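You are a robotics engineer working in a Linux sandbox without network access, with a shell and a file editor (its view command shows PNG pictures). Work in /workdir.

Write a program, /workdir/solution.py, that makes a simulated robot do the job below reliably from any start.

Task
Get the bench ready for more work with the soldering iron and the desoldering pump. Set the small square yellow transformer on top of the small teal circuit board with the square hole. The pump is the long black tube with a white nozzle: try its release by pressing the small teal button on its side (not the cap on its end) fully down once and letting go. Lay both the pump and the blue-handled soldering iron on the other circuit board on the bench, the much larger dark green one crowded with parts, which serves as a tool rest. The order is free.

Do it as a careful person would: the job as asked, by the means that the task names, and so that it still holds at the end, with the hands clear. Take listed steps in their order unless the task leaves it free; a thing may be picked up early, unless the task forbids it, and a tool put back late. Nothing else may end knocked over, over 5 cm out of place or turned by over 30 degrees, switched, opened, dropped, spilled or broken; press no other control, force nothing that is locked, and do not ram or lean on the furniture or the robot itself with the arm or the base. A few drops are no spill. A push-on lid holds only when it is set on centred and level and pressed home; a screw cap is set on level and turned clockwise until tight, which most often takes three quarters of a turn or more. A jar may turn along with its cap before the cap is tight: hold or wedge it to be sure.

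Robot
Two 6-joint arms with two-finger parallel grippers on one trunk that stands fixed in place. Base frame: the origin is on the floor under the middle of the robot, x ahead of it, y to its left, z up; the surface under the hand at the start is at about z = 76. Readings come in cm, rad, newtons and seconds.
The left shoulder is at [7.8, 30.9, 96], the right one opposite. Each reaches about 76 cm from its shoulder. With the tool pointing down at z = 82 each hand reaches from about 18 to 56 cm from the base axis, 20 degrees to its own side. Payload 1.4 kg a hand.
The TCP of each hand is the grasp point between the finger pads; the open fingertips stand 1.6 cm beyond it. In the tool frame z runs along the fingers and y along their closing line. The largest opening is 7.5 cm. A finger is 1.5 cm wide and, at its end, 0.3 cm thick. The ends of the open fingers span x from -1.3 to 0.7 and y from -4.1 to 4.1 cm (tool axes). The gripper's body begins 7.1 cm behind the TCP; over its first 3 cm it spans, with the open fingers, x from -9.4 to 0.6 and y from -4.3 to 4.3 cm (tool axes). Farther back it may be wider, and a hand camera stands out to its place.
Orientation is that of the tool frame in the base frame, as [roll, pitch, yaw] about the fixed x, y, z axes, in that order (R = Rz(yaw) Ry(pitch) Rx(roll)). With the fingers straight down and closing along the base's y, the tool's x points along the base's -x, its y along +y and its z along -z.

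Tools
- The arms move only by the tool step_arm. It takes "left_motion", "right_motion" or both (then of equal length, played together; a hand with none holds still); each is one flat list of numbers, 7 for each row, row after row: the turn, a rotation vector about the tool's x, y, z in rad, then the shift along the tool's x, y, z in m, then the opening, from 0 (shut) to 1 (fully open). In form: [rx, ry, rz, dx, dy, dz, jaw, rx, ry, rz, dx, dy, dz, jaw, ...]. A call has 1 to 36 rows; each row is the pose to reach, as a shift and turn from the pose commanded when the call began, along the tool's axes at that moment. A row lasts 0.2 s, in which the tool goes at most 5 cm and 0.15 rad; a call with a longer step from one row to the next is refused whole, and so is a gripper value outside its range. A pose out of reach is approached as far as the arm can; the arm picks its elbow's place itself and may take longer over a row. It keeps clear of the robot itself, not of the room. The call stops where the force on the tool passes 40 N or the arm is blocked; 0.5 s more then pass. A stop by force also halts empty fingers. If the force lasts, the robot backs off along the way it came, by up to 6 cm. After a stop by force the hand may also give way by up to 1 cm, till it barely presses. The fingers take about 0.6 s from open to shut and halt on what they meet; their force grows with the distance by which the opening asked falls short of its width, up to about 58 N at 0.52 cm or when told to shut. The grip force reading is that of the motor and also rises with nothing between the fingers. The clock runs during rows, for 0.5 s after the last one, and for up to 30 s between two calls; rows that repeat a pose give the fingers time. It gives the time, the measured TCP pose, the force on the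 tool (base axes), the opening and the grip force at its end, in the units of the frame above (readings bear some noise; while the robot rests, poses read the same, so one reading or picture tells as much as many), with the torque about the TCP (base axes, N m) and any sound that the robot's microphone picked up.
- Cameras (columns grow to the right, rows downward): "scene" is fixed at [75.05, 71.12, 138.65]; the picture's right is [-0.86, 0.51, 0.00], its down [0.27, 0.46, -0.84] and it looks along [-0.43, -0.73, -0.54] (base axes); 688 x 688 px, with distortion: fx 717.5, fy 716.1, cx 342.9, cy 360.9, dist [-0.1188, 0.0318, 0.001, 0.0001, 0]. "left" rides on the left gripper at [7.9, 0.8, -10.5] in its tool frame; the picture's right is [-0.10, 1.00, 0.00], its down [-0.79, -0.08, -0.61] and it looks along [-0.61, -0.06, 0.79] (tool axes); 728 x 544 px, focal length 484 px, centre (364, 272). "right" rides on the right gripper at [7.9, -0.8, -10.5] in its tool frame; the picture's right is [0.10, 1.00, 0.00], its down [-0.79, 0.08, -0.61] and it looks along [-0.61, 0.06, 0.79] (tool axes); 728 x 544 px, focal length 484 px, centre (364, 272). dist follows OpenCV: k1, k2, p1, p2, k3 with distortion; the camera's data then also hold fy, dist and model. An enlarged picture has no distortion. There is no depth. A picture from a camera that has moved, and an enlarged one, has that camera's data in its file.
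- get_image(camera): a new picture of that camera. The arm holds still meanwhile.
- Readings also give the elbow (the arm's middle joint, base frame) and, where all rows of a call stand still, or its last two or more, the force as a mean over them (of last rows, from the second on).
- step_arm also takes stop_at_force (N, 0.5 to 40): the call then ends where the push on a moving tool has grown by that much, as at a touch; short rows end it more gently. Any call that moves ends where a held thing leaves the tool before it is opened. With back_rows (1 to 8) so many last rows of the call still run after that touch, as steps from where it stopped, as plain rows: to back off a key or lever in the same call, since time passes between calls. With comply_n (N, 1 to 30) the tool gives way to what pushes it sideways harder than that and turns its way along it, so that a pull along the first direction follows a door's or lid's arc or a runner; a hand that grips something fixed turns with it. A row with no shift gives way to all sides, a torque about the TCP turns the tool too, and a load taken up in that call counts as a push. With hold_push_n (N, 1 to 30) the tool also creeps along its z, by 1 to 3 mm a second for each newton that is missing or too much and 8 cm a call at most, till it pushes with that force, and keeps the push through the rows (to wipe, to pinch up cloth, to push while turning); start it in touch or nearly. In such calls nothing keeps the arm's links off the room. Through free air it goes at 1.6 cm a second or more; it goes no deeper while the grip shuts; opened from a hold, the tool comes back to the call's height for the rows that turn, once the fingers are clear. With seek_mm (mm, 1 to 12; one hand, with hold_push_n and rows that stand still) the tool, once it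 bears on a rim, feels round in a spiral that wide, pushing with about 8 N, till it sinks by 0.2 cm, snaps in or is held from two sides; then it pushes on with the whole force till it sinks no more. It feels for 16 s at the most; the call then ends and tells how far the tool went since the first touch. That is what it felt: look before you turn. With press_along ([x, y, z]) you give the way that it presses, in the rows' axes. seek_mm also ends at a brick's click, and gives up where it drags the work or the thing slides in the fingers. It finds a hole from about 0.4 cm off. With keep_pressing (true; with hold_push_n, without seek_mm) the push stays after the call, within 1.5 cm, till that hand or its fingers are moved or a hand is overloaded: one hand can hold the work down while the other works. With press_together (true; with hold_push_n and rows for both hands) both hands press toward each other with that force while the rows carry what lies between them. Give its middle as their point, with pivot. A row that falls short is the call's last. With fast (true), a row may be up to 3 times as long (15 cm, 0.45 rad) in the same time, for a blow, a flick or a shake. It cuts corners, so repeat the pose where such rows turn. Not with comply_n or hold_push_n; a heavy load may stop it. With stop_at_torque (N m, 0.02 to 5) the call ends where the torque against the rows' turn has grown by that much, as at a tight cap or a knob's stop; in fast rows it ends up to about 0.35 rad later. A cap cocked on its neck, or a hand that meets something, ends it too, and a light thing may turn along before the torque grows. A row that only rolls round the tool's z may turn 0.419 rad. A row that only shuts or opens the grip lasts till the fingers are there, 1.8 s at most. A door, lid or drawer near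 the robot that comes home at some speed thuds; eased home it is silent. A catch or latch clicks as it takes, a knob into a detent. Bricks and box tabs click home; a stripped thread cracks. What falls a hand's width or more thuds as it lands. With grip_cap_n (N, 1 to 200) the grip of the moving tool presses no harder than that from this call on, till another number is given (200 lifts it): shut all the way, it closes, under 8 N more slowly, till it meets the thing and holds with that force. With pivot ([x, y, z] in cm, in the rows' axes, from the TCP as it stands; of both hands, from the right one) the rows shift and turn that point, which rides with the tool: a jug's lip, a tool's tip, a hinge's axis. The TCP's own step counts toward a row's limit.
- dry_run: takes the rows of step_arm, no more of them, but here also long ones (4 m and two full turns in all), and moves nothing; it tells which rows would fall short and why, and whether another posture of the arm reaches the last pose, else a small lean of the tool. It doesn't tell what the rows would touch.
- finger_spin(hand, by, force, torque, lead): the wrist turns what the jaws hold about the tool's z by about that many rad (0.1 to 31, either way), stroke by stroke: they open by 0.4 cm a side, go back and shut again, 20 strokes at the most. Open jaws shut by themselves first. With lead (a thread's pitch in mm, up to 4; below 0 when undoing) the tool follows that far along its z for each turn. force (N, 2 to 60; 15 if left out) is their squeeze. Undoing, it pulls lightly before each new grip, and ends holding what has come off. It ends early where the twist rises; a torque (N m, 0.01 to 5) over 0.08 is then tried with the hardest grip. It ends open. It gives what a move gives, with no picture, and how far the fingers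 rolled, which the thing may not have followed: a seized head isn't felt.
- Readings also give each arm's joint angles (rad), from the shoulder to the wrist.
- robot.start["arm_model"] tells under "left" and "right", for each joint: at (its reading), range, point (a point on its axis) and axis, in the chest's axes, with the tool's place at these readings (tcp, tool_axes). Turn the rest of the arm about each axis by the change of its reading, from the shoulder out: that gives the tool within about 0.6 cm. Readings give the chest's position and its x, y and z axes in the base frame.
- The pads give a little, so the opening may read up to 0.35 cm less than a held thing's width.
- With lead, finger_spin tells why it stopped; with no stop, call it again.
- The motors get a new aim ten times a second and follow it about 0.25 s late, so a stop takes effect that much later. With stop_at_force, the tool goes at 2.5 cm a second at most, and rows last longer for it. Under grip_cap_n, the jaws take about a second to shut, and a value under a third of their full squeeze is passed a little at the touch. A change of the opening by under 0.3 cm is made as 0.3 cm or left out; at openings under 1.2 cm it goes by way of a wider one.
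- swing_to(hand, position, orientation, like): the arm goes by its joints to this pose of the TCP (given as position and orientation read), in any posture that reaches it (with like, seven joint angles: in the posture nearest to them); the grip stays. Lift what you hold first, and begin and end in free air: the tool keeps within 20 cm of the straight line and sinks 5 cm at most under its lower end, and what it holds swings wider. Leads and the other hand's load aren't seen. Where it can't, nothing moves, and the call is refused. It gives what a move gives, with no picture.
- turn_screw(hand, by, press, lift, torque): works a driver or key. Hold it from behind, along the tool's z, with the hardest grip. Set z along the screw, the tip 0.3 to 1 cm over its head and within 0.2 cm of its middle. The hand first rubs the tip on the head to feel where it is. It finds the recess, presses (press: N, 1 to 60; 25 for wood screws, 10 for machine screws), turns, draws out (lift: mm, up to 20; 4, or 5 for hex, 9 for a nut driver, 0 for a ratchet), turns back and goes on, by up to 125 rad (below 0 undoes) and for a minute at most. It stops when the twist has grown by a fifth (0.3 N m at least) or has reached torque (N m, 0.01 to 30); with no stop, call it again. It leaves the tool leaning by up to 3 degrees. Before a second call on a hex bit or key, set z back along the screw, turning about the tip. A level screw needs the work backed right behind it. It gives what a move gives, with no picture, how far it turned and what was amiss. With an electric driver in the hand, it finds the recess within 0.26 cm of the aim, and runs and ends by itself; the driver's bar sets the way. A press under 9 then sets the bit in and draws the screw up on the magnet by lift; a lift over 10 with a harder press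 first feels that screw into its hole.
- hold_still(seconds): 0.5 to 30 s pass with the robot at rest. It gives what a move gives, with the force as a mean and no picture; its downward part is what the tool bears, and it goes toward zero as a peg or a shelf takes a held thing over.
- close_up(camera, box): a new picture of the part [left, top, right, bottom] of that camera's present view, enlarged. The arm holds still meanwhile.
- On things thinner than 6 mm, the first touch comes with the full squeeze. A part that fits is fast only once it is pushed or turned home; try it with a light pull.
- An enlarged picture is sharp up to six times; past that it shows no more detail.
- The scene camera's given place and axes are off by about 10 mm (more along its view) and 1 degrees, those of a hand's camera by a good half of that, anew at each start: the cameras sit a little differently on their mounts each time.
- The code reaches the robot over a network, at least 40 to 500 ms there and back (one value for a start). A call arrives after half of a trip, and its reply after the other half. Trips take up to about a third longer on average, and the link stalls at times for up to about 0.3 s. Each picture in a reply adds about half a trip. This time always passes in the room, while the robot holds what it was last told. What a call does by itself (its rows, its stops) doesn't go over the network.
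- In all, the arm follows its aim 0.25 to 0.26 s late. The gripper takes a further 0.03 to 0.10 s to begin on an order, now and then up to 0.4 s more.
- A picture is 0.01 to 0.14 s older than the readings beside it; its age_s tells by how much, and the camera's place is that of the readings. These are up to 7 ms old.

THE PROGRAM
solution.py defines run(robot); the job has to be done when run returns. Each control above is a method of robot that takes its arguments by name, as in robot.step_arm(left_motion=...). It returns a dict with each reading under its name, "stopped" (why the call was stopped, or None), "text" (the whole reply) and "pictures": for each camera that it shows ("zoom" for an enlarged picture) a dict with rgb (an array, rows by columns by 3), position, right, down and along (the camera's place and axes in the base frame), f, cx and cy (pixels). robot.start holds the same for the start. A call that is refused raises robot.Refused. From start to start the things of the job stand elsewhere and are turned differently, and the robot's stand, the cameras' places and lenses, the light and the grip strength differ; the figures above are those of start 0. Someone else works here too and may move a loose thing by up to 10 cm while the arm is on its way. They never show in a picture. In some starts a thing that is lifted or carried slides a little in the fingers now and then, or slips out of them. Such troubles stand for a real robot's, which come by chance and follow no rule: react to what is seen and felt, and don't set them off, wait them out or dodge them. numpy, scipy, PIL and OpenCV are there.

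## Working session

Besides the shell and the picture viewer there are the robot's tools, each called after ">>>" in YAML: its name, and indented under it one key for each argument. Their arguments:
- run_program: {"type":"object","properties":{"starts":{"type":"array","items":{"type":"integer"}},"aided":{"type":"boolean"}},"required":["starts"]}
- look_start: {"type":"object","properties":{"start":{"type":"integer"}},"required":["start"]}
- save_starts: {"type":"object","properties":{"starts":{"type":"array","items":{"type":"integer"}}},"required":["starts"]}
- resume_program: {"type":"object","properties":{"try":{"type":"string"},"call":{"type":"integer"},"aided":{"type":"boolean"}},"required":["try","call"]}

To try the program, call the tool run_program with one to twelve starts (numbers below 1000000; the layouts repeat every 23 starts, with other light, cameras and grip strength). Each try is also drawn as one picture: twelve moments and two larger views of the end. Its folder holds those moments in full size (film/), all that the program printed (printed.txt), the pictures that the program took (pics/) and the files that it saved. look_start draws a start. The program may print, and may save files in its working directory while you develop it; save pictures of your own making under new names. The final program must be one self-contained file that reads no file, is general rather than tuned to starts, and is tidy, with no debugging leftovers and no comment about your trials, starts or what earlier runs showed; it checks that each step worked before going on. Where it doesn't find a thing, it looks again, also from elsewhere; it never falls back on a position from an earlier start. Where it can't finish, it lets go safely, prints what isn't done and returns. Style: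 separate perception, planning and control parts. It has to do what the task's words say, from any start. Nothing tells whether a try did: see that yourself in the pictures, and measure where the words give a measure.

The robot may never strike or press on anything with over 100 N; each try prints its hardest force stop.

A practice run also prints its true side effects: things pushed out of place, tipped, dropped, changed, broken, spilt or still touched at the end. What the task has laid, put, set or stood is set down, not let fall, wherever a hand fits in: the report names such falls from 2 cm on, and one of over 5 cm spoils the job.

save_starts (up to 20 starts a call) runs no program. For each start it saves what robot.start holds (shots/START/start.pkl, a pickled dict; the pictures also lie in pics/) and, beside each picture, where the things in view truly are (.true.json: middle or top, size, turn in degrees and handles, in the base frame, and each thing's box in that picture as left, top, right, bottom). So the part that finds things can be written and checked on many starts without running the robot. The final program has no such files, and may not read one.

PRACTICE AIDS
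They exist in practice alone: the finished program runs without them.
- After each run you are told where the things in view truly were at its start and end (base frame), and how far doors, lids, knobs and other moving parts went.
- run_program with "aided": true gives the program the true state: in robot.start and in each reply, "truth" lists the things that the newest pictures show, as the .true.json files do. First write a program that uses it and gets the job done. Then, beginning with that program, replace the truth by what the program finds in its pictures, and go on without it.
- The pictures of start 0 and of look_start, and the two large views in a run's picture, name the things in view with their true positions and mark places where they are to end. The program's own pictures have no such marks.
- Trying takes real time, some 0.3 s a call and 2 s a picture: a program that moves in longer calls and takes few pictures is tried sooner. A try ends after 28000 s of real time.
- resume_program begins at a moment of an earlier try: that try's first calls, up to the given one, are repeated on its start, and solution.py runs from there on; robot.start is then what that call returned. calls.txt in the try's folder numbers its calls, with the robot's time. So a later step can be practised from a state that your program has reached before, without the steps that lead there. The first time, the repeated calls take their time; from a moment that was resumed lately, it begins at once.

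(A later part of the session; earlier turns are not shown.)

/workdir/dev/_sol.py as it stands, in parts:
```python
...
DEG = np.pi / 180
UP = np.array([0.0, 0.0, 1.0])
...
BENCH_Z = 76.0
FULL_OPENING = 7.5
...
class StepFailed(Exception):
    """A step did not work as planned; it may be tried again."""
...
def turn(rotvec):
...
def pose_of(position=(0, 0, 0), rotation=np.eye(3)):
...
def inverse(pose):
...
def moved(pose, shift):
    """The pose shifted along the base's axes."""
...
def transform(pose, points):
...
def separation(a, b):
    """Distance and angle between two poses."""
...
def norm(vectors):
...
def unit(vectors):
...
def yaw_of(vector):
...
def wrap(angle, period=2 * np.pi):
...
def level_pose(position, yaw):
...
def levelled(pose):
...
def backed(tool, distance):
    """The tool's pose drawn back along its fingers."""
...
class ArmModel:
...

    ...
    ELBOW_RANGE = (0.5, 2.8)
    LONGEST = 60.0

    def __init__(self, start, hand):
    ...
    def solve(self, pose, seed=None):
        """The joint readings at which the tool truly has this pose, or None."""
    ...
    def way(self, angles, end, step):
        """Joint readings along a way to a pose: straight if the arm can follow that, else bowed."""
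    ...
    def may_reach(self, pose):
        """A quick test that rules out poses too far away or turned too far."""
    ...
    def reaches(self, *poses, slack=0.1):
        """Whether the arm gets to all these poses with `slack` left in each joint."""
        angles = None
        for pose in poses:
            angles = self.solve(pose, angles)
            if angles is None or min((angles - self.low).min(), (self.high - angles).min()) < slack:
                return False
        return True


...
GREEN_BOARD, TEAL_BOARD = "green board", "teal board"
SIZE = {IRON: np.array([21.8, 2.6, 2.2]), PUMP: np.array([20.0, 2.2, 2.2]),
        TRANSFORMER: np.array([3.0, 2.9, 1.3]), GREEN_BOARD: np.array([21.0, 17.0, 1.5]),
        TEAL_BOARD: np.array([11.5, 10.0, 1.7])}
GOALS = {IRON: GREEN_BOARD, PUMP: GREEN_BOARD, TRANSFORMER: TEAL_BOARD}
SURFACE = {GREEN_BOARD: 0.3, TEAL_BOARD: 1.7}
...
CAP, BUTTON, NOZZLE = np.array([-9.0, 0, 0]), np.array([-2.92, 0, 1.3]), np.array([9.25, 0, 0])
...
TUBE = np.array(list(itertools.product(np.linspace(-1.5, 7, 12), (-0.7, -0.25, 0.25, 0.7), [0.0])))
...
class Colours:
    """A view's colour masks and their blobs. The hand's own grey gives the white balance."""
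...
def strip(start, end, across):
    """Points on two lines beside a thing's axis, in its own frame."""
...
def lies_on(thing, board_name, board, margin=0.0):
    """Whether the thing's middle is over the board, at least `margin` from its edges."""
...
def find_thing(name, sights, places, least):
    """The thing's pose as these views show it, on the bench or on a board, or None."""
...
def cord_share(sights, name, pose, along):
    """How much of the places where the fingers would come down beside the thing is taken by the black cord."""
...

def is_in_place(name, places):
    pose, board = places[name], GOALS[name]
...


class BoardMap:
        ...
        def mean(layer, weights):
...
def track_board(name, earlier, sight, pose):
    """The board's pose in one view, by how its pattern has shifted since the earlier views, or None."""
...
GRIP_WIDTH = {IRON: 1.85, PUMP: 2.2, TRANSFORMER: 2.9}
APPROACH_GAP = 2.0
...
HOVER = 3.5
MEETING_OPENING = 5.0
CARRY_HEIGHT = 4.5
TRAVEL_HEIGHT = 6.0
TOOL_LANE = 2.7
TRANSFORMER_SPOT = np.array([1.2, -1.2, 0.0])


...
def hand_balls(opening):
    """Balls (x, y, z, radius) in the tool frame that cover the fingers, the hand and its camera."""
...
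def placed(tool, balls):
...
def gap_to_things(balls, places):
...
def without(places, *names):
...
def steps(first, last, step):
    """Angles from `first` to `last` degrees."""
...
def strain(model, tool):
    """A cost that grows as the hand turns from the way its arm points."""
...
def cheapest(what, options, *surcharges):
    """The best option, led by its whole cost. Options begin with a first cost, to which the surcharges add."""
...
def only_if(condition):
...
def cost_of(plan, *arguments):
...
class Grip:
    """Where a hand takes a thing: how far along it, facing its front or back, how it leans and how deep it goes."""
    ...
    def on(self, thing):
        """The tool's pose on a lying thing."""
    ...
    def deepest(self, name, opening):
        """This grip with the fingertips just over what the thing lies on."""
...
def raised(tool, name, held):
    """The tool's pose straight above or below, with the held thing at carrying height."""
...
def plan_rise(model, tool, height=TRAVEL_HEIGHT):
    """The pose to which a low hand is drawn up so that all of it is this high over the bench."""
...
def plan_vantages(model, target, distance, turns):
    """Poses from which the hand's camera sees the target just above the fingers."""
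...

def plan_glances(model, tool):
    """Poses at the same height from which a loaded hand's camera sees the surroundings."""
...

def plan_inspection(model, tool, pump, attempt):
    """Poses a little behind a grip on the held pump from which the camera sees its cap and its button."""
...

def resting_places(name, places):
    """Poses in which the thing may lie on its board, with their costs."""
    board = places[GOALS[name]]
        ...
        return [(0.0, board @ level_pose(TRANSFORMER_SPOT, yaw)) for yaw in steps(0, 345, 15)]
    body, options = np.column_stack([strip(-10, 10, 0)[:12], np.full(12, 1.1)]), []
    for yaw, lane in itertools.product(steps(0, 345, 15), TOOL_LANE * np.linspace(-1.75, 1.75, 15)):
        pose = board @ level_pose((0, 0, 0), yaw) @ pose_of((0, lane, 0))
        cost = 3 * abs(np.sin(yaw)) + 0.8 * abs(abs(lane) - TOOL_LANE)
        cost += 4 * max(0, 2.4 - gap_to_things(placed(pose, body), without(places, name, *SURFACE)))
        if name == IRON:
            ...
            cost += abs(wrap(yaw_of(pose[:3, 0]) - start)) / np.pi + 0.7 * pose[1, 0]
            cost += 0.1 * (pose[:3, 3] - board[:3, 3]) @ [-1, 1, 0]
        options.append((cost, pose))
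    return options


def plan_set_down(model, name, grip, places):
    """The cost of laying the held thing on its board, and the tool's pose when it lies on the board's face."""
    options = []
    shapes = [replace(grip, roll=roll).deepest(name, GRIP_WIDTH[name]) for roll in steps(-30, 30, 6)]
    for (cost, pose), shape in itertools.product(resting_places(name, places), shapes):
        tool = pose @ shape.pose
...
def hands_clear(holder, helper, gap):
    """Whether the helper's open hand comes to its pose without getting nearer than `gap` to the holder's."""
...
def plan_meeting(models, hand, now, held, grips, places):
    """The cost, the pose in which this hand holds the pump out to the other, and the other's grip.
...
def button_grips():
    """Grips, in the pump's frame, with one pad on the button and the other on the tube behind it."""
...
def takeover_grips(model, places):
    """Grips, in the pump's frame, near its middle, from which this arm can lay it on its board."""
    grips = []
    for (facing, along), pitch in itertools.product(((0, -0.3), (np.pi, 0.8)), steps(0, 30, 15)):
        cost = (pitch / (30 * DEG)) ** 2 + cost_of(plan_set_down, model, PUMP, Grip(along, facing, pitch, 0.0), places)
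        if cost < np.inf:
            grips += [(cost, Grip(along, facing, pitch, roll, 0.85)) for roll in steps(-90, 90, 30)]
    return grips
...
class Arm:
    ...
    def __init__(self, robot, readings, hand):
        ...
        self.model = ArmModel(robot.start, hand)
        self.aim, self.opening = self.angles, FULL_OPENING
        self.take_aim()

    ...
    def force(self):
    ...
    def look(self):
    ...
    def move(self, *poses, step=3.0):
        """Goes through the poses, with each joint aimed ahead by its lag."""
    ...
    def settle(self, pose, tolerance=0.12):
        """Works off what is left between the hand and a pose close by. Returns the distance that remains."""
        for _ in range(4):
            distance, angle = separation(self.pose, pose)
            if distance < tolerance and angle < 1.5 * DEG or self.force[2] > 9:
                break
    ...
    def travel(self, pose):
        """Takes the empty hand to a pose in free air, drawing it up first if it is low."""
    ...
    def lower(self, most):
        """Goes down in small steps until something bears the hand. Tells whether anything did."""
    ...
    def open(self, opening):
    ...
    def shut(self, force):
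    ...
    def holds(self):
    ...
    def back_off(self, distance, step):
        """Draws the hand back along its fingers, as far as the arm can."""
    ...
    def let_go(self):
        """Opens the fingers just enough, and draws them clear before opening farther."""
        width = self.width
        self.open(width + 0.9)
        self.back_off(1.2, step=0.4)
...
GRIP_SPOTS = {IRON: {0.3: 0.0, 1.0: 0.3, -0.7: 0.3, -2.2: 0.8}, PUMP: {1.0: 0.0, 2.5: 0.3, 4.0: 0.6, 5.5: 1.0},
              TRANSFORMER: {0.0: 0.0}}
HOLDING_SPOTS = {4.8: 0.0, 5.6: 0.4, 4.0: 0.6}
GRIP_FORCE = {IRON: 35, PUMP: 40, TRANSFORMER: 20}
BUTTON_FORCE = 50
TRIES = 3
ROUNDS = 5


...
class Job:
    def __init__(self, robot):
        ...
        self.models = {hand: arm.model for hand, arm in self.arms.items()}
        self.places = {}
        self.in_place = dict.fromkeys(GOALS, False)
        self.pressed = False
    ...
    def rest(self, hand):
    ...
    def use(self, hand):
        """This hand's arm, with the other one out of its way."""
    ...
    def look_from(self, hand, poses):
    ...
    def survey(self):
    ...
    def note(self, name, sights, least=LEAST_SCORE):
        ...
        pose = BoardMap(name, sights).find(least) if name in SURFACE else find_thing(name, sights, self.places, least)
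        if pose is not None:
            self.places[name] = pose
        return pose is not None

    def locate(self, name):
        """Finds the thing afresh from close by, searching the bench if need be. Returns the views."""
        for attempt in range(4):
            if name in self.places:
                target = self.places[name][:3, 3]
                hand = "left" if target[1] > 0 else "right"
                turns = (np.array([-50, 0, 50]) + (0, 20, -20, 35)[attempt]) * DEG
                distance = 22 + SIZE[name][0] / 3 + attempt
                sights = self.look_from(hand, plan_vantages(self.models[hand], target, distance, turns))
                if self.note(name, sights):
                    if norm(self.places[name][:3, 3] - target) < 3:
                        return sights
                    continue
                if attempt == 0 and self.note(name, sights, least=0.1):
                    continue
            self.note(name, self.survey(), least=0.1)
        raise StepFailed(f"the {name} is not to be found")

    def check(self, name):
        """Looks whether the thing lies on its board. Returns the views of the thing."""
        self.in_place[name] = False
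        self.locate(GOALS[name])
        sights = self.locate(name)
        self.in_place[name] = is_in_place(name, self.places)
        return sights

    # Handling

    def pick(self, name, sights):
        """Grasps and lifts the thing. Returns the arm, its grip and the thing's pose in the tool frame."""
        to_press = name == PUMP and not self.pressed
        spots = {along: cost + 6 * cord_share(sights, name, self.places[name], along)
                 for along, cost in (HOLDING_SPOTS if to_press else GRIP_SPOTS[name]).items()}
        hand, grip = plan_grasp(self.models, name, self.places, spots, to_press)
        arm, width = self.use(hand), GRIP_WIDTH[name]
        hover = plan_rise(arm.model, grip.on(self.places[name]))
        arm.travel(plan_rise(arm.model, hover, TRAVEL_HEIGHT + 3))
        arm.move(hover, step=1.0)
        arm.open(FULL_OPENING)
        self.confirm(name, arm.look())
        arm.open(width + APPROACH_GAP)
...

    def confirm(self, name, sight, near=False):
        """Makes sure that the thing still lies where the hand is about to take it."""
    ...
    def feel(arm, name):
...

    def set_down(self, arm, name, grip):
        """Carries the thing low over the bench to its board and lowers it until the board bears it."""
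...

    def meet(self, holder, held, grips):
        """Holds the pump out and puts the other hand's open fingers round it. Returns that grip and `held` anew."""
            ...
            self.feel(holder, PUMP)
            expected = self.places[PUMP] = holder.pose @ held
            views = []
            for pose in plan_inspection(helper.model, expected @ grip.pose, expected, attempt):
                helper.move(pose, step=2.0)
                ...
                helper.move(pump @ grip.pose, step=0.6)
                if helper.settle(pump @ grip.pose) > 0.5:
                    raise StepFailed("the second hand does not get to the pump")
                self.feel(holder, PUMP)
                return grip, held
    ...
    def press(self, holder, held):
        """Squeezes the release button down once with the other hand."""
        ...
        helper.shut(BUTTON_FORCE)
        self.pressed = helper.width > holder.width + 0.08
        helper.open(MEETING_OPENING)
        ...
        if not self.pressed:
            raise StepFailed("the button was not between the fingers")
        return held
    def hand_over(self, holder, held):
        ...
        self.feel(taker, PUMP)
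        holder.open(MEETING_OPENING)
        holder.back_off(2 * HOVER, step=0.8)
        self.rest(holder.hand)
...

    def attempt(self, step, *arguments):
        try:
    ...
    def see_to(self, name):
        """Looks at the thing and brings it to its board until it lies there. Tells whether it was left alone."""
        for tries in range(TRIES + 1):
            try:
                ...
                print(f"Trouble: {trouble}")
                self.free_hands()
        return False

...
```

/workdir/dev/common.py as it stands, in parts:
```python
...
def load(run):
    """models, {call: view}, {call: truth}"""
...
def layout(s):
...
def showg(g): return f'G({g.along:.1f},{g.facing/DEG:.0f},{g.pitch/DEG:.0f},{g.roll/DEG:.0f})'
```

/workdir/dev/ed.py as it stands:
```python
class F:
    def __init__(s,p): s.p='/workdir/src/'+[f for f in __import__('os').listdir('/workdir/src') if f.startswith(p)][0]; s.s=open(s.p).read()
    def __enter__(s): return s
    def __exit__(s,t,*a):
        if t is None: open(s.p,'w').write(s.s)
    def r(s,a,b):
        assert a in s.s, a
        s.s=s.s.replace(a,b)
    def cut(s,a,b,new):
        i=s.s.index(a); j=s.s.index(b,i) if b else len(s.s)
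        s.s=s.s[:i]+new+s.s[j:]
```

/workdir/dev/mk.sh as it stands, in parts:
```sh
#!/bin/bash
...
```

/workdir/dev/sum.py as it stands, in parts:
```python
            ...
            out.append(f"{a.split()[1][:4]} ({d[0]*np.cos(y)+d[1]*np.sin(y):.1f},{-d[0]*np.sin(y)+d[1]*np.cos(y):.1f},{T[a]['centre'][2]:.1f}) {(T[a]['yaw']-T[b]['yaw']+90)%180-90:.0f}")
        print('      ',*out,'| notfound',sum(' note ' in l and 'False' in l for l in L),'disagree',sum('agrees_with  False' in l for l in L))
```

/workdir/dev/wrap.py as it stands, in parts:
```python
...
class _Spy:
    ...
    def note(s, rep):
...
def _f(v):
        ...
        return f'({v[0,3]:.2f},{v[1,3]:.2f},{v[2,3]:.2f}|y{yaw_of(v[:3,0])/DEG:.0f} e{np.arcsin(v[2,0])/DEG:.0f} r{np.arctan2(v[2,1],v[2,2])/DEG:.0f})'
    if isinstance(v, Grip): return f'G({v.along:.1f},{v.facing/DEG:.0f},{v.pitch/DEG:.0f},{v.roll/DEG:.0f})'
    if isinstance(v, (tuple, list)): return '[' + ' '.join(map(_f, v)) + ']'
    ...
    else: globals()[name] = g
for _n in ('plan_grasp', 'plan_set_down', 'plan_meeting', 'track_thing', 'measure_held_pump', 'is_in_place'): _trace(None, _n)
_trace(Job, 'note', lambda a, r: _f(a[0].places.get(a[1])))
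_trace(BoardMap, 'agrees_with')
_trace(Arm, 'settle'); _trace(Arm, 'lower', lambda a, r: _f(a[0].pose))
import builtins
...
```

```bash
cd /workdir/dev && export OMP_NUM_THREADS=1 OPENBLAS_NUM_THREADS=1
cat > /tmp/e.py <<'E'
from ed import F
with F('10') as f:
    f.r('''        angles = None
        for pose in poses:
            angles = self.solve(pose, angles)
            if angles is None or min((angles - self.low).min(), (self.high - angles).min()) < slack:
''','''        angles, low = None, self.low + [0, 0, min(2 * slack, self.STRETCH_RESERVE), 0, 0, 0]
        for pose in poses:
            angles = self.solve(pose, angles)
            if angles is None or min((angles - low).min(), (self.high - angles).min()) < slack:
''')
    f.r('''    LONGEST = 60.0
''','''    STRETCH_RESERVE = 0.2
    LONGEST = 60.0
''')
with F('30') as f:
    f.r('''def is_in_place(''','''def cord_passes(sights, pose):
    """For each side of the lying pump, the places along it where the cord comes close."""
    along, sides = np.arange(-12, 12, 0.1), []
    axis = transform(pose, along[:, None] * [1, 0, 0])
    for side in (-1, 1):
        dark, seen = 0, 0.5
        for sight in sights:
            line = axis + side * 1.8 * unit(np.cross(sight.view.eye - pose[:3, 3], pose[:3, 0]))
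            dark += np.convolve(sample(sight.masks["dark"], sight.view.project(line)), np.ones(15), "same") > 1.5
            seen += sight.view.shows(line)
        sides.append(along[dark / seen > 0.45])
    return sides


def cord_crossing(sights, pose):
    """Where along the lying pump the cord gets from one of its sides to the other, or None."""
    pairs = [(a, b) for a, b in itertools.product(*cord_passes(sights, pose)) if abs(a - b) < 6]
    return np.mean(min(pairs, key=lambda pair: abs(pair[0] - pair[1]))) if pairs else None


def is_in_place(''')
with F('40') as f:
    f.cut('def plan_glances','def resting_places','''def plan_inspection(model, holder, tool, pump, attempt):
    """Poses above and behind a grip on the held pump from which the camera sees its cap and its button."""
    ahead = -np.sign(pump[:3, 0] @ tool[:3, 0]) * pump[:3, 0]
    upwards = -np.sign(np.cross(pump[:3, 0], tool[:3, 2])[2])
    abreast = moved(tool, (transform(pump, BUTTON) - tool[:3, 3]) @ ahead * ahead)

    def around(angle, back, shift):
        pose = moved(backed(abreast, back + attempt), shift * ahead)
        return pump @ pose_of(rotation=turn([upwards * angle, 0, 0])) @ inverse(pump) @ pose

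    for angle in steps(0, 40, 10)[::-1]:
        poses = [around(angle, 8, -3), around(angle / 2, 8, -4), around(0, 5, -1)]
        if model.reaches(poses[0]) and hands_clear(holder, poses[0], 2.5):
            break
    return [pose for pose in poses if model.reaches(pose)]


def plan_grasp(models, name, places, spots, goals):
    """The cost, hand and grip for a lying thing.

    `spots` gives the cost of each place along it, `goals` the poses in which it may be laid down, with their
    costs. With no goals, the pump is to be held out to the other hand.
    """
    thing, opening = places[name], GRIP_WIDTH[name] + APPROACH_GAP
    others = {other: pose for other, pose in without(places, name).items() if not lies_on(thing, other, pose, 0)}
    balls, options = hand_balls(opening), []
    for facing, pitch, roll in itertools.product((0, np.pi), steps(-20, 40, 5), steps(-30, 30, 5)):
        shape = Grip(0.0, facing, pitch, roll).deepest(name, opening)
        for along, cost in spots.items():
            grip = replace(shape, along=along)
            tool = grip.on(thing)
            gap = gap_to_things(placed(tool, balls), others)
            cost += (pitch / (30 * DEG)) ** 2 + (roll / (12 * DEG)) ** 2 + 2 * max(0, 1 - gap) + 40 * max(0, 0.3 - gap)
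            options += [(cost + strain(model, tool) + 0.3 * (hand == "left"), hand, grip)
                        for hand, model in models.items() if model.may_reach(tool)]

    @cache
    def next_step(hand, grip):
        if goals:
            return cost_of(plan_set_down, models[hand], name, grip, goals)
        held = inverse(grip.on(thing)) @ thing
        return cost_of(plan_meeting, models, hand, None, held, button_grips(), places)

    def reach(hand, grip):
        tool = grip.on(thing)
        return only_if(models[hand].reaches(tool, backed(tool, HOVER), moved(tool, CARRY_HEIGHT * UP)))

    def outlook(hand, grip):
        plain = Grip(min(spots, key=spots.get), grip.facing, grip.pitch if goals else 0.0, 0.0)
        return np.clip(next_step(hand, plain) - 1.0, 0, 20)

    def proof(hand, grip):
        return max(0, next_step(hand, grip) - outlook(hand, grip) - 1.5)

    return cheapest(f"grasp the {name}", options, outlook, reach, proof)


def body_balls(name):
    length, width = SIZE[name][:2]
    return np.linspace([(width - length) / 2, 0, 0, width / 2], [(length - width) / 2, 0, 0, width / 2], 12)


def parking_places(name, places):
    """Poses, with their costs, in which the thing may wait on the bench, clear of the others and easy to take."""
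    options = []
    for x, y, yaw in itertools.product(range(40, 53, 4), range(-16, 25, 4), steps(0, 330, 30)):
        pose = level_pose((x, y, BENCH_Z + SIZE[name][2] / 2), yaw)
        cost = 2 * max(0, 4 - gap_to_things(placed(pose, body_balls(name)), without(places, name)))
        usual = -45 * DEG if name == PUMP else yaw_of(places[name][:3, 0])
        options.append((cost + 0.05 * norm(pose[:2, 3] - PARKING[name]) + abs(wrap(yaw - usual)) / np.pi, pose))
    return heapq.nsmallest(80, options, key=lambda option: option[0])


''')
    f.r('''TOOL_LANE = 2.7
''','''TOOL_LANE = 2.7
PARKING = {IRON: (46, -8), PUMP: (44, 14), TRANSFORMER: (40, 14)}
''')
    f.r('''    body, options = np.column_stack([strip(-10, 10, 0)[:12], np.full(12, 1.1)]), []
''','''    options = []
''')
    f.r("gap_to_things(placed(pose, body), without(places, name, *SURFACE))","gap_to_things(placed(pose, body_balls(name)), without(places, name, *SURFACE))")
    f.r('''            cost += 0.1 * (pose[:3, 3] - board[:3, 3]) @ [-1, 1, 0]
''','''            cost += 0.1 * (pose[:3, 3] - board[:3, 3]) @ [-1, 1, 0]
        elif not lies_on(places.get(IRON, np.eye(4)), GREEN_BOARD, board):
            cost += 0.1 * (pose[:3, 3] - board[:3, 3]) @ [1, 1, 0]
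''')
    f.r('''"""Poses in which the thing may lie on its board, with their costs."""''','''"""Poses in which the thing may lie on its board, with costs that keep the iron's cord off the pump."""''')
    f.r('''def plan_set_down(model, name, grip, places):
    """The cost of laying the held thing on its board, and the tool's pose when it lies on the board's face."""''',
    '''def plan_set_down(model, name, grip, goals):
    """The cost of laying the held thing in one of these poses, and the tool's pose when it lies there."""''')
    f.r("itertools.product(resting_places(name, places), shapes)","itertools.product(goals, shapes)")
    f.r('''    grips = []
    for (facing, along)''','''    goals, grips = resting_places(PUMP, places), []
    for (facing, along)''')
    f.r("Grip(along, facing, pitch, 0.0), places)","Grip(along, facing, pitch, 0.0), goals)")
    f.r("for roll in steps(-90, 90, 30)]","for roll in steps(-180, 160, 20)]")
with F('50') as f:
    f.r('''        self.aim, self.opening = self.angles, FULL_OPENING
''','''        self.aim, self.opening, self.load = self.angles, FULL_OPENING, None
''')
    f.r('''        for _ in range(4):
            distance, angle = separation(self.pose, pose)
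            if distance < tolerance and angle < 1.5 * DEG or self.force[2] > 9:''','''        for leniency in (1.0, 1.2, 1.5, 2.0):
            distance, angle = separation(self.pose, pose)
            if distance < leniency * tolerance and angle < leniency * 1.5 * DEG or self.force[2] > 9:''')
    f.r('''        width = self.width
        self.open(width + 0.9)''','''        width, self.load = self.width, None
        self.open(width + 0.9)''')
with F('60') as f:
    f.r('''TRIES = 3
ROUNDS = 5
''','''# The opening that the fingers read with the button fully down between them.
PRESSED_WIDTH = (2.19, 2.36)
TRIES = 10
SEARCHES = 2
''')
    f.r('''        self.places = {}
''','''        self.places, self.sights = {}, {}
        self.tries, self.searches = dict.fromkeys(GOALS, TRIES), dict.fromkeys(SIZE, SEARCHES)
''')
    f.r('''        if pose is not None:
            self.places[name] = pose
        return pose is not None''','''        if pose is not None:
            self.places[name], self.sights[name] = pose, sights
        return pose is not None''')
    f.cut('''    def locate(''','''    def confirm(''','''    def locate(self, name):
        """Finds the thing afresh from close by, searching the bench if need be."""
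        for attempt, twist in enumerate((0, 20, -20, 35, -35) if self.searches[name] > 0 else ()):
            if name in self.places:
                target = self.places[name][:3, 3]
                hand = "left" if target[1] > 0 else "right"
                turns, distance = (np.array([-50, 0, 50]) + twist) * DEG, 22 + SIZE[name][0] / 3 + attempt
                sights = self.look_from(hand, plan_vantages(self.models[hand], target, distance, turns))
                if self.note(name, sights):
                    if norm(self.places[name][:3, 3] - target) < 3:
                        return
                    continue
                if attempt == 0 and self.note(name, sights, least=0.1):
                    continue
            self.note(name, self.survey(), least=0.1)
        self.searches[name] -= 1
        raise StepFailed(f"the {name} is not to be found")

    def is_done(self, name):
        """Looks whether the thing lies on its board with nothing left to do to it."""
        self.in_place[name] = False
        self.locate(GOALS[name])
        self.locate(name)
        self.in_place[name] = is_in_place(name, self.places)
        return self.in_place[name] and (self.pressed or name != PUMP)

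    def order(self):
        """The iron goes first and draws its cord away, unless the cord would drag the pump along by its cap."""
        if self.attempt(self.locate, PUMP):
            crossing = cord_crossing(self.sights[PUMP], self.places[PUMP])
            if crossing is not None and crossing < CAP[0] + 3:
                return PUMP, IRON, TRANSFORMER
        return IRON, PUMP, TRANSFORMER

    # Handling

    def pick(self, name, hand, grip):
        """Grasps and lifts the thing. Returns its pose in the tool frame."""
        arm, width = self.use(hand), GRIP_WIDTH[name]
        hover = plan_rise(arm.model, grip.on(self.places[name]))
        arm.travel(plan_rise(arm.model, hover, TRAVEL_HEIGHT + 3))
        arm.move(hover, step=1.0)
        arm.open(FULL_OPENING)
        self.confirm(name, arm.look())
        arm.open(width + APPROACH_GAP)
        arm.move(backed(grip.on(self.places[name]), HOVER), grip.on(self.places[name]), step=0.7)
        arm.settle(grip.on(self.places[name]), 0.25)
        self.confirm(name, arm.look(), near=True)
        arm.open(width + 0.7)
        grip = grip.deepest(name, width + 0.4)
        arm.settle(grip.on(self.places[name]), 0.12)
        arm.shut(GRIP_FORCE[name])
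        held = inverse(arm.pose) @ self.places[name]
        held[1, 3] = 0.0
        self.feel(arm, name)
        arm.load, self.in_place[name] = (name, grip), False
        arm.move(raised(grip.on(self.places[name]), name, held), step=0.8)
        self.feel(arm, name)
        return held

''')
    f.cut('''    def set_down(''','''    def meet(''','''    def set_down(self, arm, goals, board=None):
        """Carries the load low over the bench to one of the goals and lowers it until it is borne."""
        name, grip = arm.load
        tool = plan_set_down(arm.model, name, grip, goals)[1]
        self.use(arm.hand).move(moved(tool, (CARRY_HEIGHT - SURFACE.get(board, 0)) * UP), step=1.6)
        self.feel(arm, name)
        pose = track_board(board, self.sights[board], arm.look(), self.places[board]) if board else None
        if pose is not None and separation(pose, self.places[board])[0] > 1.5:
            self.places[board] = pose
            raise StepFailed(f"the {board} is no longer where it was seen")
        arm.move(moved(tool, 2.0 * UP), step=0.7)
        if not arm.lower(4.0):
            raise StepFailed(f"nothing bears the {name}")
        self.follow_load(arm)
        arm.let_go()

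    def park(self, arm):
        self.set_down(arm, parking_places(arm.load[0], self.places))

    def follow_load(self, arm):
        """Expects the thing that this hand has carried right under the hand."""
        name, grip = arm.load
        self.places[name] = levelled(arm.pose @ inverse(grip.pose))
        self.places[name][2, 3] = min(self.places[name][2, 3], BENCH_Z + 2.5)

''')
    f.r('''plan_inspection(helper.model, expected @ grip.pose, expected, attempt)''','''plan_inspection(helper.model, holder.pose, expected @ grip.pose, expected, attempt)''')
    f.r('''expected = self.places[PUMP] = holder.pose @ held
            views = []''','''expected, views = holder.pose @ held, []''')
    f.r('''                if helper.settle(pump @ grip.pose) > 0.5:
                    raise StepFailed("the second hand does not get to the pump")
''','''                helper.settle(pump @ grip.pose, 0.18)
''')
    f.r('''self.pressed = helper.width > holder.width + 0.08''','''self.pressed = PRESSED_WIDTH[0] < helper.width < PRESSED_WIDTH[1]''')
    f.r("the button was not between the fingers","the fingers did not get the button down")
    f.cut('''        holder.open(MEETING_OPENING)
        holder.back_off''','''    def attempt(''','''        holder.load, taker.load = None, (PUMP, grip)
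        holder.open(MEETING_OPENING)
        holder.back_off(2 * HOVER, step=0.8)
        self.rest(holder.hand)
        self.feel(taker, PUMP)
        return taker

    def choose_grasp(self, name, spots, goals):
        spots = {along: cost + 6 * cord_share(self.sights[name], name, self.places[name], along)
                 for along, cost in spots.items()}
        return plan_grasp(self.models, name, self.places, spots, goals)

    def bring(self, name):
        """Takes the thing to its board, or to a handier place on the bench if it lies too awkwardly for that."""
        to_press, goals = name == PUMP and not self.pressed, resting_places(name, self.places)
        cost = np.inf
        with suppress(StepFailed):
            cost, hand, grip = self.choose_grasp(name, *((HOLDING_SPOTS, None) if to_press else (GRIP_SPOTS[name], goals)))
        if cost > DETOUR_COST:
            detour = self.choose_grasp(name, GRIP_SPOTS[name], parking_places(name, self.places))
            if cost > DETOUR_COST + detour[0]:
                self.pick(name, *detour[1:])
                self.park(self.arms[detour[1]])
                return
        arm, held = self.arms[hand], self.pick(name, hand, grip)
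        if to_press:
            held = self.press(arm, held)
            if cost_of(plan_set_down, arm.model, name, grip, goals) > (1.5 if hand == "left" else DETOUR_COST):
                arm = self.hand_over(arm, held)
        self.set_down(arm, goals, GOALS[name])

    def free_hands(self):
        """Takes the empty hands away, and sets down on the bench what a hand still holds."""
        for arm in sorted(self.arms.values(), key=lambda arm: arm.load is not None):
            if arm.load and arm.holds and not self.attempt(self.park, arm) and arm.holds:
                self.attempt(arm.lower, arm.pose[2, 3] - BENCH_Z)
            if arm.load:
                self.follow_load(arm)
            if arm.opening < FULL_OPENING:
                self.attempt(arm.let_go)
            self.attempt(self.rest, arm.hand)
            self.attempt(arm.open, FULL_OPENING)

''')
    f.r('''TRIES = 10
''','''DETOUR_COST = 6.0
TRIES = 10
''')
    f.cut('''        for tries in range(TRIES + 1):''','''        self.free_hands()
        left =''','''        tries = self.tries[name]
        while self.tries[name] >= 0:
            try:
                if self.is_done(name) or self.tries[name] == 0:
                    break
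                self.bring(name)
            except self.failures as trouble:
                print(f"Trouble: {trouble}")
                self.free_hands()
            self.tries[name] -= 1
        return self.tries[name] == tries

    def work(self):
        if self.attempt(self.prepare) or self.attempt(self.prepare):
            order = self.order()
            while not all([self.see_to(name) for name in order]):
                pass
''')
E
PYTHONPATH=. python /tmp/e.py
python - <<'E'
s=open('wrap.py').read()
s=s.replace("_trace(BoardMap, 'agrees_with')\n","").replace("'is_in_place')","'is_in_place', 'track_board', 'cord_crossing')")
open('wrap.py','w').write(s)
s=open('sum.py').read().replace("'agrees_with  False' in l","'track_board' in l and 'None' in l"); open('sum.py','w').write(s)
E
cat > /tmp/e.py <<'E'
from ed import F
with F('50') as f:
    f.cut('''    def settle(''','''            goal = self''','''    def settle(self, pose, tolerance):
        """Works off what is left between the hand and a pose close by, unless something is in the way."""
        for leniency in (1.0, 1.2, 1.5, 2.0):
            distance, angle = separation(self.pose, pose)
            if distance < leniency * tolerance and angle < leniency * 1.5 * DEG or self.force[2] > 6:
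                break
''')
    f.r('''        return separation(self.pose, pose)[0]
''','''        if separation(self.pose, pose)[0] > 0.7:
            raise StepFailed(f"something keeps the {self.hand} hand from its place")
''')
E
PYTHONPATH=. python /tmp/e.py
cat > plan.py <<'E'
from common import *
from multiprocessing import Pool
def one(s):
    M,P=layout(s); out=[str(s)]; t=time.time()
    for name in ((PUMP,IRON,TRANSFORMER) if s in (10,16,21) else GOALS):
        try:
            G=resting_places(name,P)
            c,h,g=plan_grasp(M,name,P,HOLDING_SPOTS if name==PUMP else GRIP_SPOTS[name],None if name==PUMP else G)
            out.append(f'| {h[0]}{c:.0f} {showg(g)} P{cost_of(plan_set_down,M[h],name,g,parking_places(name,P)):.0f}')
            if name==PUMP:
                held=inverse(g.on(P[name]))@P[name]
                c,st,g2=plan_meeting(M,h,None,held,button_grips(),P); out.append(f'M{c:.1f}')
                if h=='left' and cost_of(plan_set_down,M[h],name,g,G)>1.5:
                    c,st2,g=plan_meeting(M,h,st,held,takeover_grips(M['right'],P),P); h='right'; out.append(f'H{c:.1f}{"=" if st2 is st else ""}')
            c,tool=plan_set_down(M[h],name,g,G); out.append(f'S{c:.1f}')
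            P[name]=levelled(tool@inverse(g.pose))
        except StepFailed as e: out.append('FAIL '+str(e))
    return ' '.join(out)+f' {time.time()-t:.0f}s'
with Pool(2) as p: print(*p.map(one,list(map(int,sys.argv[1:])) or range(23),1),sep='\n')
E
python plan.py
cat > t.py <<'E'
from common import *
import re
for run in sorted(glob.glob('/workdir/runs/010*')+glob.glob('/workdir/runs/009*')+glob.glob('/workdir/runs/005*')):
    M,V,T=load(run); S=[Colours(V[n]) for n in [n for n in V if n<=39][:18]]
    p=find_thing(PUMP,S,{},0.1); S=[s for s in S if s.view.shows(transform(p,TUBE)).any()]
    print(run.split('/')[-1],[a[[0,-1]] if len(a) else '-' for a in cord_passes(S,p)],cord_crossing(S,p))
E
python t.py | sed 's/array//g'
```

```text
0 | r0 G(0.3,0,15,0) P0 S-0.2 | r1 G(4.8,180,0,0) P1 M1.6 S0.3 | l0 G(0.0,180,0,0) P0 S0.0 5s
1 | r1 G(0.3,180,35,0) P1 S-0.2 | l2 G(4.8,0,0,0) P0 M1.6 H1.0= S0.2 | r0 G(0.0,0,5,0) P1 S0.0 9s
2 | r1 G(0.3,180,30,5) P1 S-0.4 | l1 G(4.8,0,0,0) P0 M1.6 H0.8= S0.1 | r0 G(0.0,180,5,5) P0 S0.0 9s
3 | r1 G(0.3,0,30,5) P1 S0.2 | r1 G(4.8,180,10,0) P1 M1.6 S0.0 | l0 G(0.0,0,0,0) P0 S0.0 6s
4 | r2 G(0.3,180,40,5) P1 S-0.6 | l1 G(4.8,0,10,5) P0 M1.5 H0.6= S0.0 | l0 G(0.0,180,0,0) P0 S0.0 7s
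5 | r0 G(0.3,0,15,0) P0 S-0.0 | l2 G(4.8,0,0,0) P0 M2.6 H1.4 S0.2 | l0 G(0.0,180,0,0) P0 S0.0 7s
6 | r0 G(0.3,180,20,0) P0 S-0.1 | l1 G(4.8,0,15,5) P1 M1.5 H0.7= S0.0 | l0 G(0.0,180,0,0) P0 S0.0 7s
7 | r2 G(0.3,0,35,5) P0 S-0.1 | r2 G(4.8,180,30,5) P1 M1.9 S0.0 | l0 G(0.0,0,0,0) P0 S0.0 8s
8 | r1 G(0.3,180,30,5) P2 S-0.3 | l1 G(4.8,0,15,5) P0 M1.5 H0.8= S0.2 | l0 G(0.0,180,0,0) P0 S0.0 7s
9 | r0 G(0.3,180,0,0) P0 S-0.1 | l1 G(4.8,0,0,0) P0 M1.6 H0.7= S0.0 | l0 G(0.0,180,0,0) P0 S0.0 5s
10 | r3 G(4.8,180,35,-5) P1 M2.1 S0.0 | r1 G(0.3,0,25,0) P1 S0.6 | l0 G(0.0,180,0,0) P0 S0.0 5s
11 | r0 G(0.3,0,15,0) P0 S0.8 | l1 G(4.8,0,5,0) P0 M2.1 H0.8= S0.1 | r0 G(0.0,0,5,0) P1 S0.0 7s
12 | r1 G(0.3,180,35,0) P0 S-0.5 | l1 G(4.8,0,10,5) P0 M1.5 H0.6= S0.0 | l0 G(0.0,0,0,0) P0 S0.0 6s
13 | r1 G(0.3,0,30,0) P1 S0.0 | l1 G(4.8,0,0,0) P0 M1.6 H1.0= S0.2 | l0 G(0.0,0,0,0) P0 S0.0 10s
14 | r0 G(0.3,0,5,-5) P0 S0.4 | r1 G(4.8,180,0,0) P1 M1.6 S0.0 | l0 G(0.0,0,0,0) P0 S0.0 4s
15 | r0 G(0.3,0,20,0) P0 S-0.1 | l1 G(4.8,0,0,0) P0 M1.6 H1.0= S0.3 | l0 G(0.0,180,0,0) P0 S0.0 6s
16 | l2 G(4.8,0,0,0) P0 M2.6 H0.9 S-0.2 | r0 G(0.3,0,15,5) P1 S0.4 | l0 G(0.0,180,0,0) P0 S0.0 6s
17 | r1 G(1.0,180,30,0) P0 S0.7 | l1 G(4.8,0,10,0) P0 M1.6 H1.8= S1.0 | r0 G(0.0,180,20,0) P0 S0.0 4s
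18 | r1 G(0.3,180,35,0) P1 S0.6 | l2 G(4.8,0,20,5) P0 M1.5 H2.0= S1.1 | r0 G(0.0,0,15,0) P0 S0.0 5s
19 | r0 G(0.3,0,5,0) P0 S0.5 | r1 G(4.8,180,5,0) P1 M1.6 S0.2 | l0 G(0.0,180,0,0) P0 S0.0 4s
20 | r1 G(0.3,180,30,5) P0 S-0.2 | l1 G(4.8,0,0,0) P0 M1.6 H0.9= S0.2 | l0 G(0.0,180,0,0) P0 S0.0 7s
21 | l2 G(4.8,0,0,0) P0 M2.8 S0.9 | r1 G(0.3,0,25,5) P1 S0.1 | l0 G(0.0,180,0,0) P1 S0.0 4s
22 | r0 G(0.3,180,20,0) P0 S-0.4 | r1 G(4.8,180,20,0) P0 M1.7 S0.0 | l0 G(0.0,180,0,0) P0 S0.0 5s
005_start10 [([-7.3, -5.2]), '-'] None
005_start16 [([-8.9, -6.9]), ([-8.4, -8.3])] -8.400000000000013
005_start18 ['-', '-'] None
005_start2 ['-', '-'] None
005_start24 ['-', '-'] None
005_start3 ['-', '-'] None
005_start4 ['-', '-'] None
005_start8 ['-', '-'] None
009_start2 ['-', '-'] None
009_start3 ['-', '-'] None
009_start9 ['-', '-'] None
010_start0 [([ 9.4, 11.1]), ([-1.6,  8.8])] 9.099999999999925
010_start1 ['-', '-'] None
010_start10 [([-7.3, -5.1]), '-'] None
010_start11 [([-0.5,  1.1]), ([-1.2,  0.2])] -0.5000000000000409
010_start12 ['-', '-'] None
010_start4 ['-', '-'] None
010_start5 [([ 9.6, 10.7]), ([6.1, 6.9])] 8.249999999999929
010_start6 ['-', '-'] None
010_start7 ['-', ([-7.6, -4.4])] None
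010_start8 ['-', '-'] None
```

```bash
cd /workdir/dev && export OMP_NUM_THREADS=1 OPENBLAS_NUM_THREADS=1
cat > /tmp/e.py <<'E'
from ed import F
with F('30') as f:
    f.r('''"""For each side of the lying pump, the places along it where the cord comes close."""''',
        '''"""The places along the lying pump where the cord comes close: on its near or left side, and on the other."""''')
    f.r('''    for side in (-1, 1):
        dark, seen''','''    for side in np.sign(pose[1, 1] - pose[0, 1]) * np.array([1, -1]):
        dark, seen''')
    f.cut('def cord_crossing','def is_in_place','''def cord_hooks_cap(sights, pose):
    """Whether the cord bends round the pump's rear end, without lying over its tube."""
    near, far = cord_passes(sights, pose)
    return len(near) > 0 and np.median(near) < BUTTON[0] and all(far < BUTTON[0])


''')
with F('60') as f:
    f.cut('''        if self.attempt(self.locate, PUMP):''','''        return IRON, PUMP, T''','''        if self.attempt(self.locate, PUMP) and cord_hooks_cap(self.sights[PUMP], self.places[PUMP]):
            return PUMP, IRON, TRANSFORMER
''')
E
PYTHONPATH=. python /tmp/e.py; sed -i "s/'cord_crossing'/'cord_passes'/; s/^    if isinstance(v, Grip)/    if isinstance(v, np.ndarray) and v.ndim == 1: return f'{v[0]:.1f}..{v[-1]:.1f}#{len(v)}' if len(v) else '-'\n    if isinstance(v, Grip)/" wrap.py; ./mk.sh; python -m pyflakes ../solution.py | head
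```

```text
python3.13: No module named pyflakes
```

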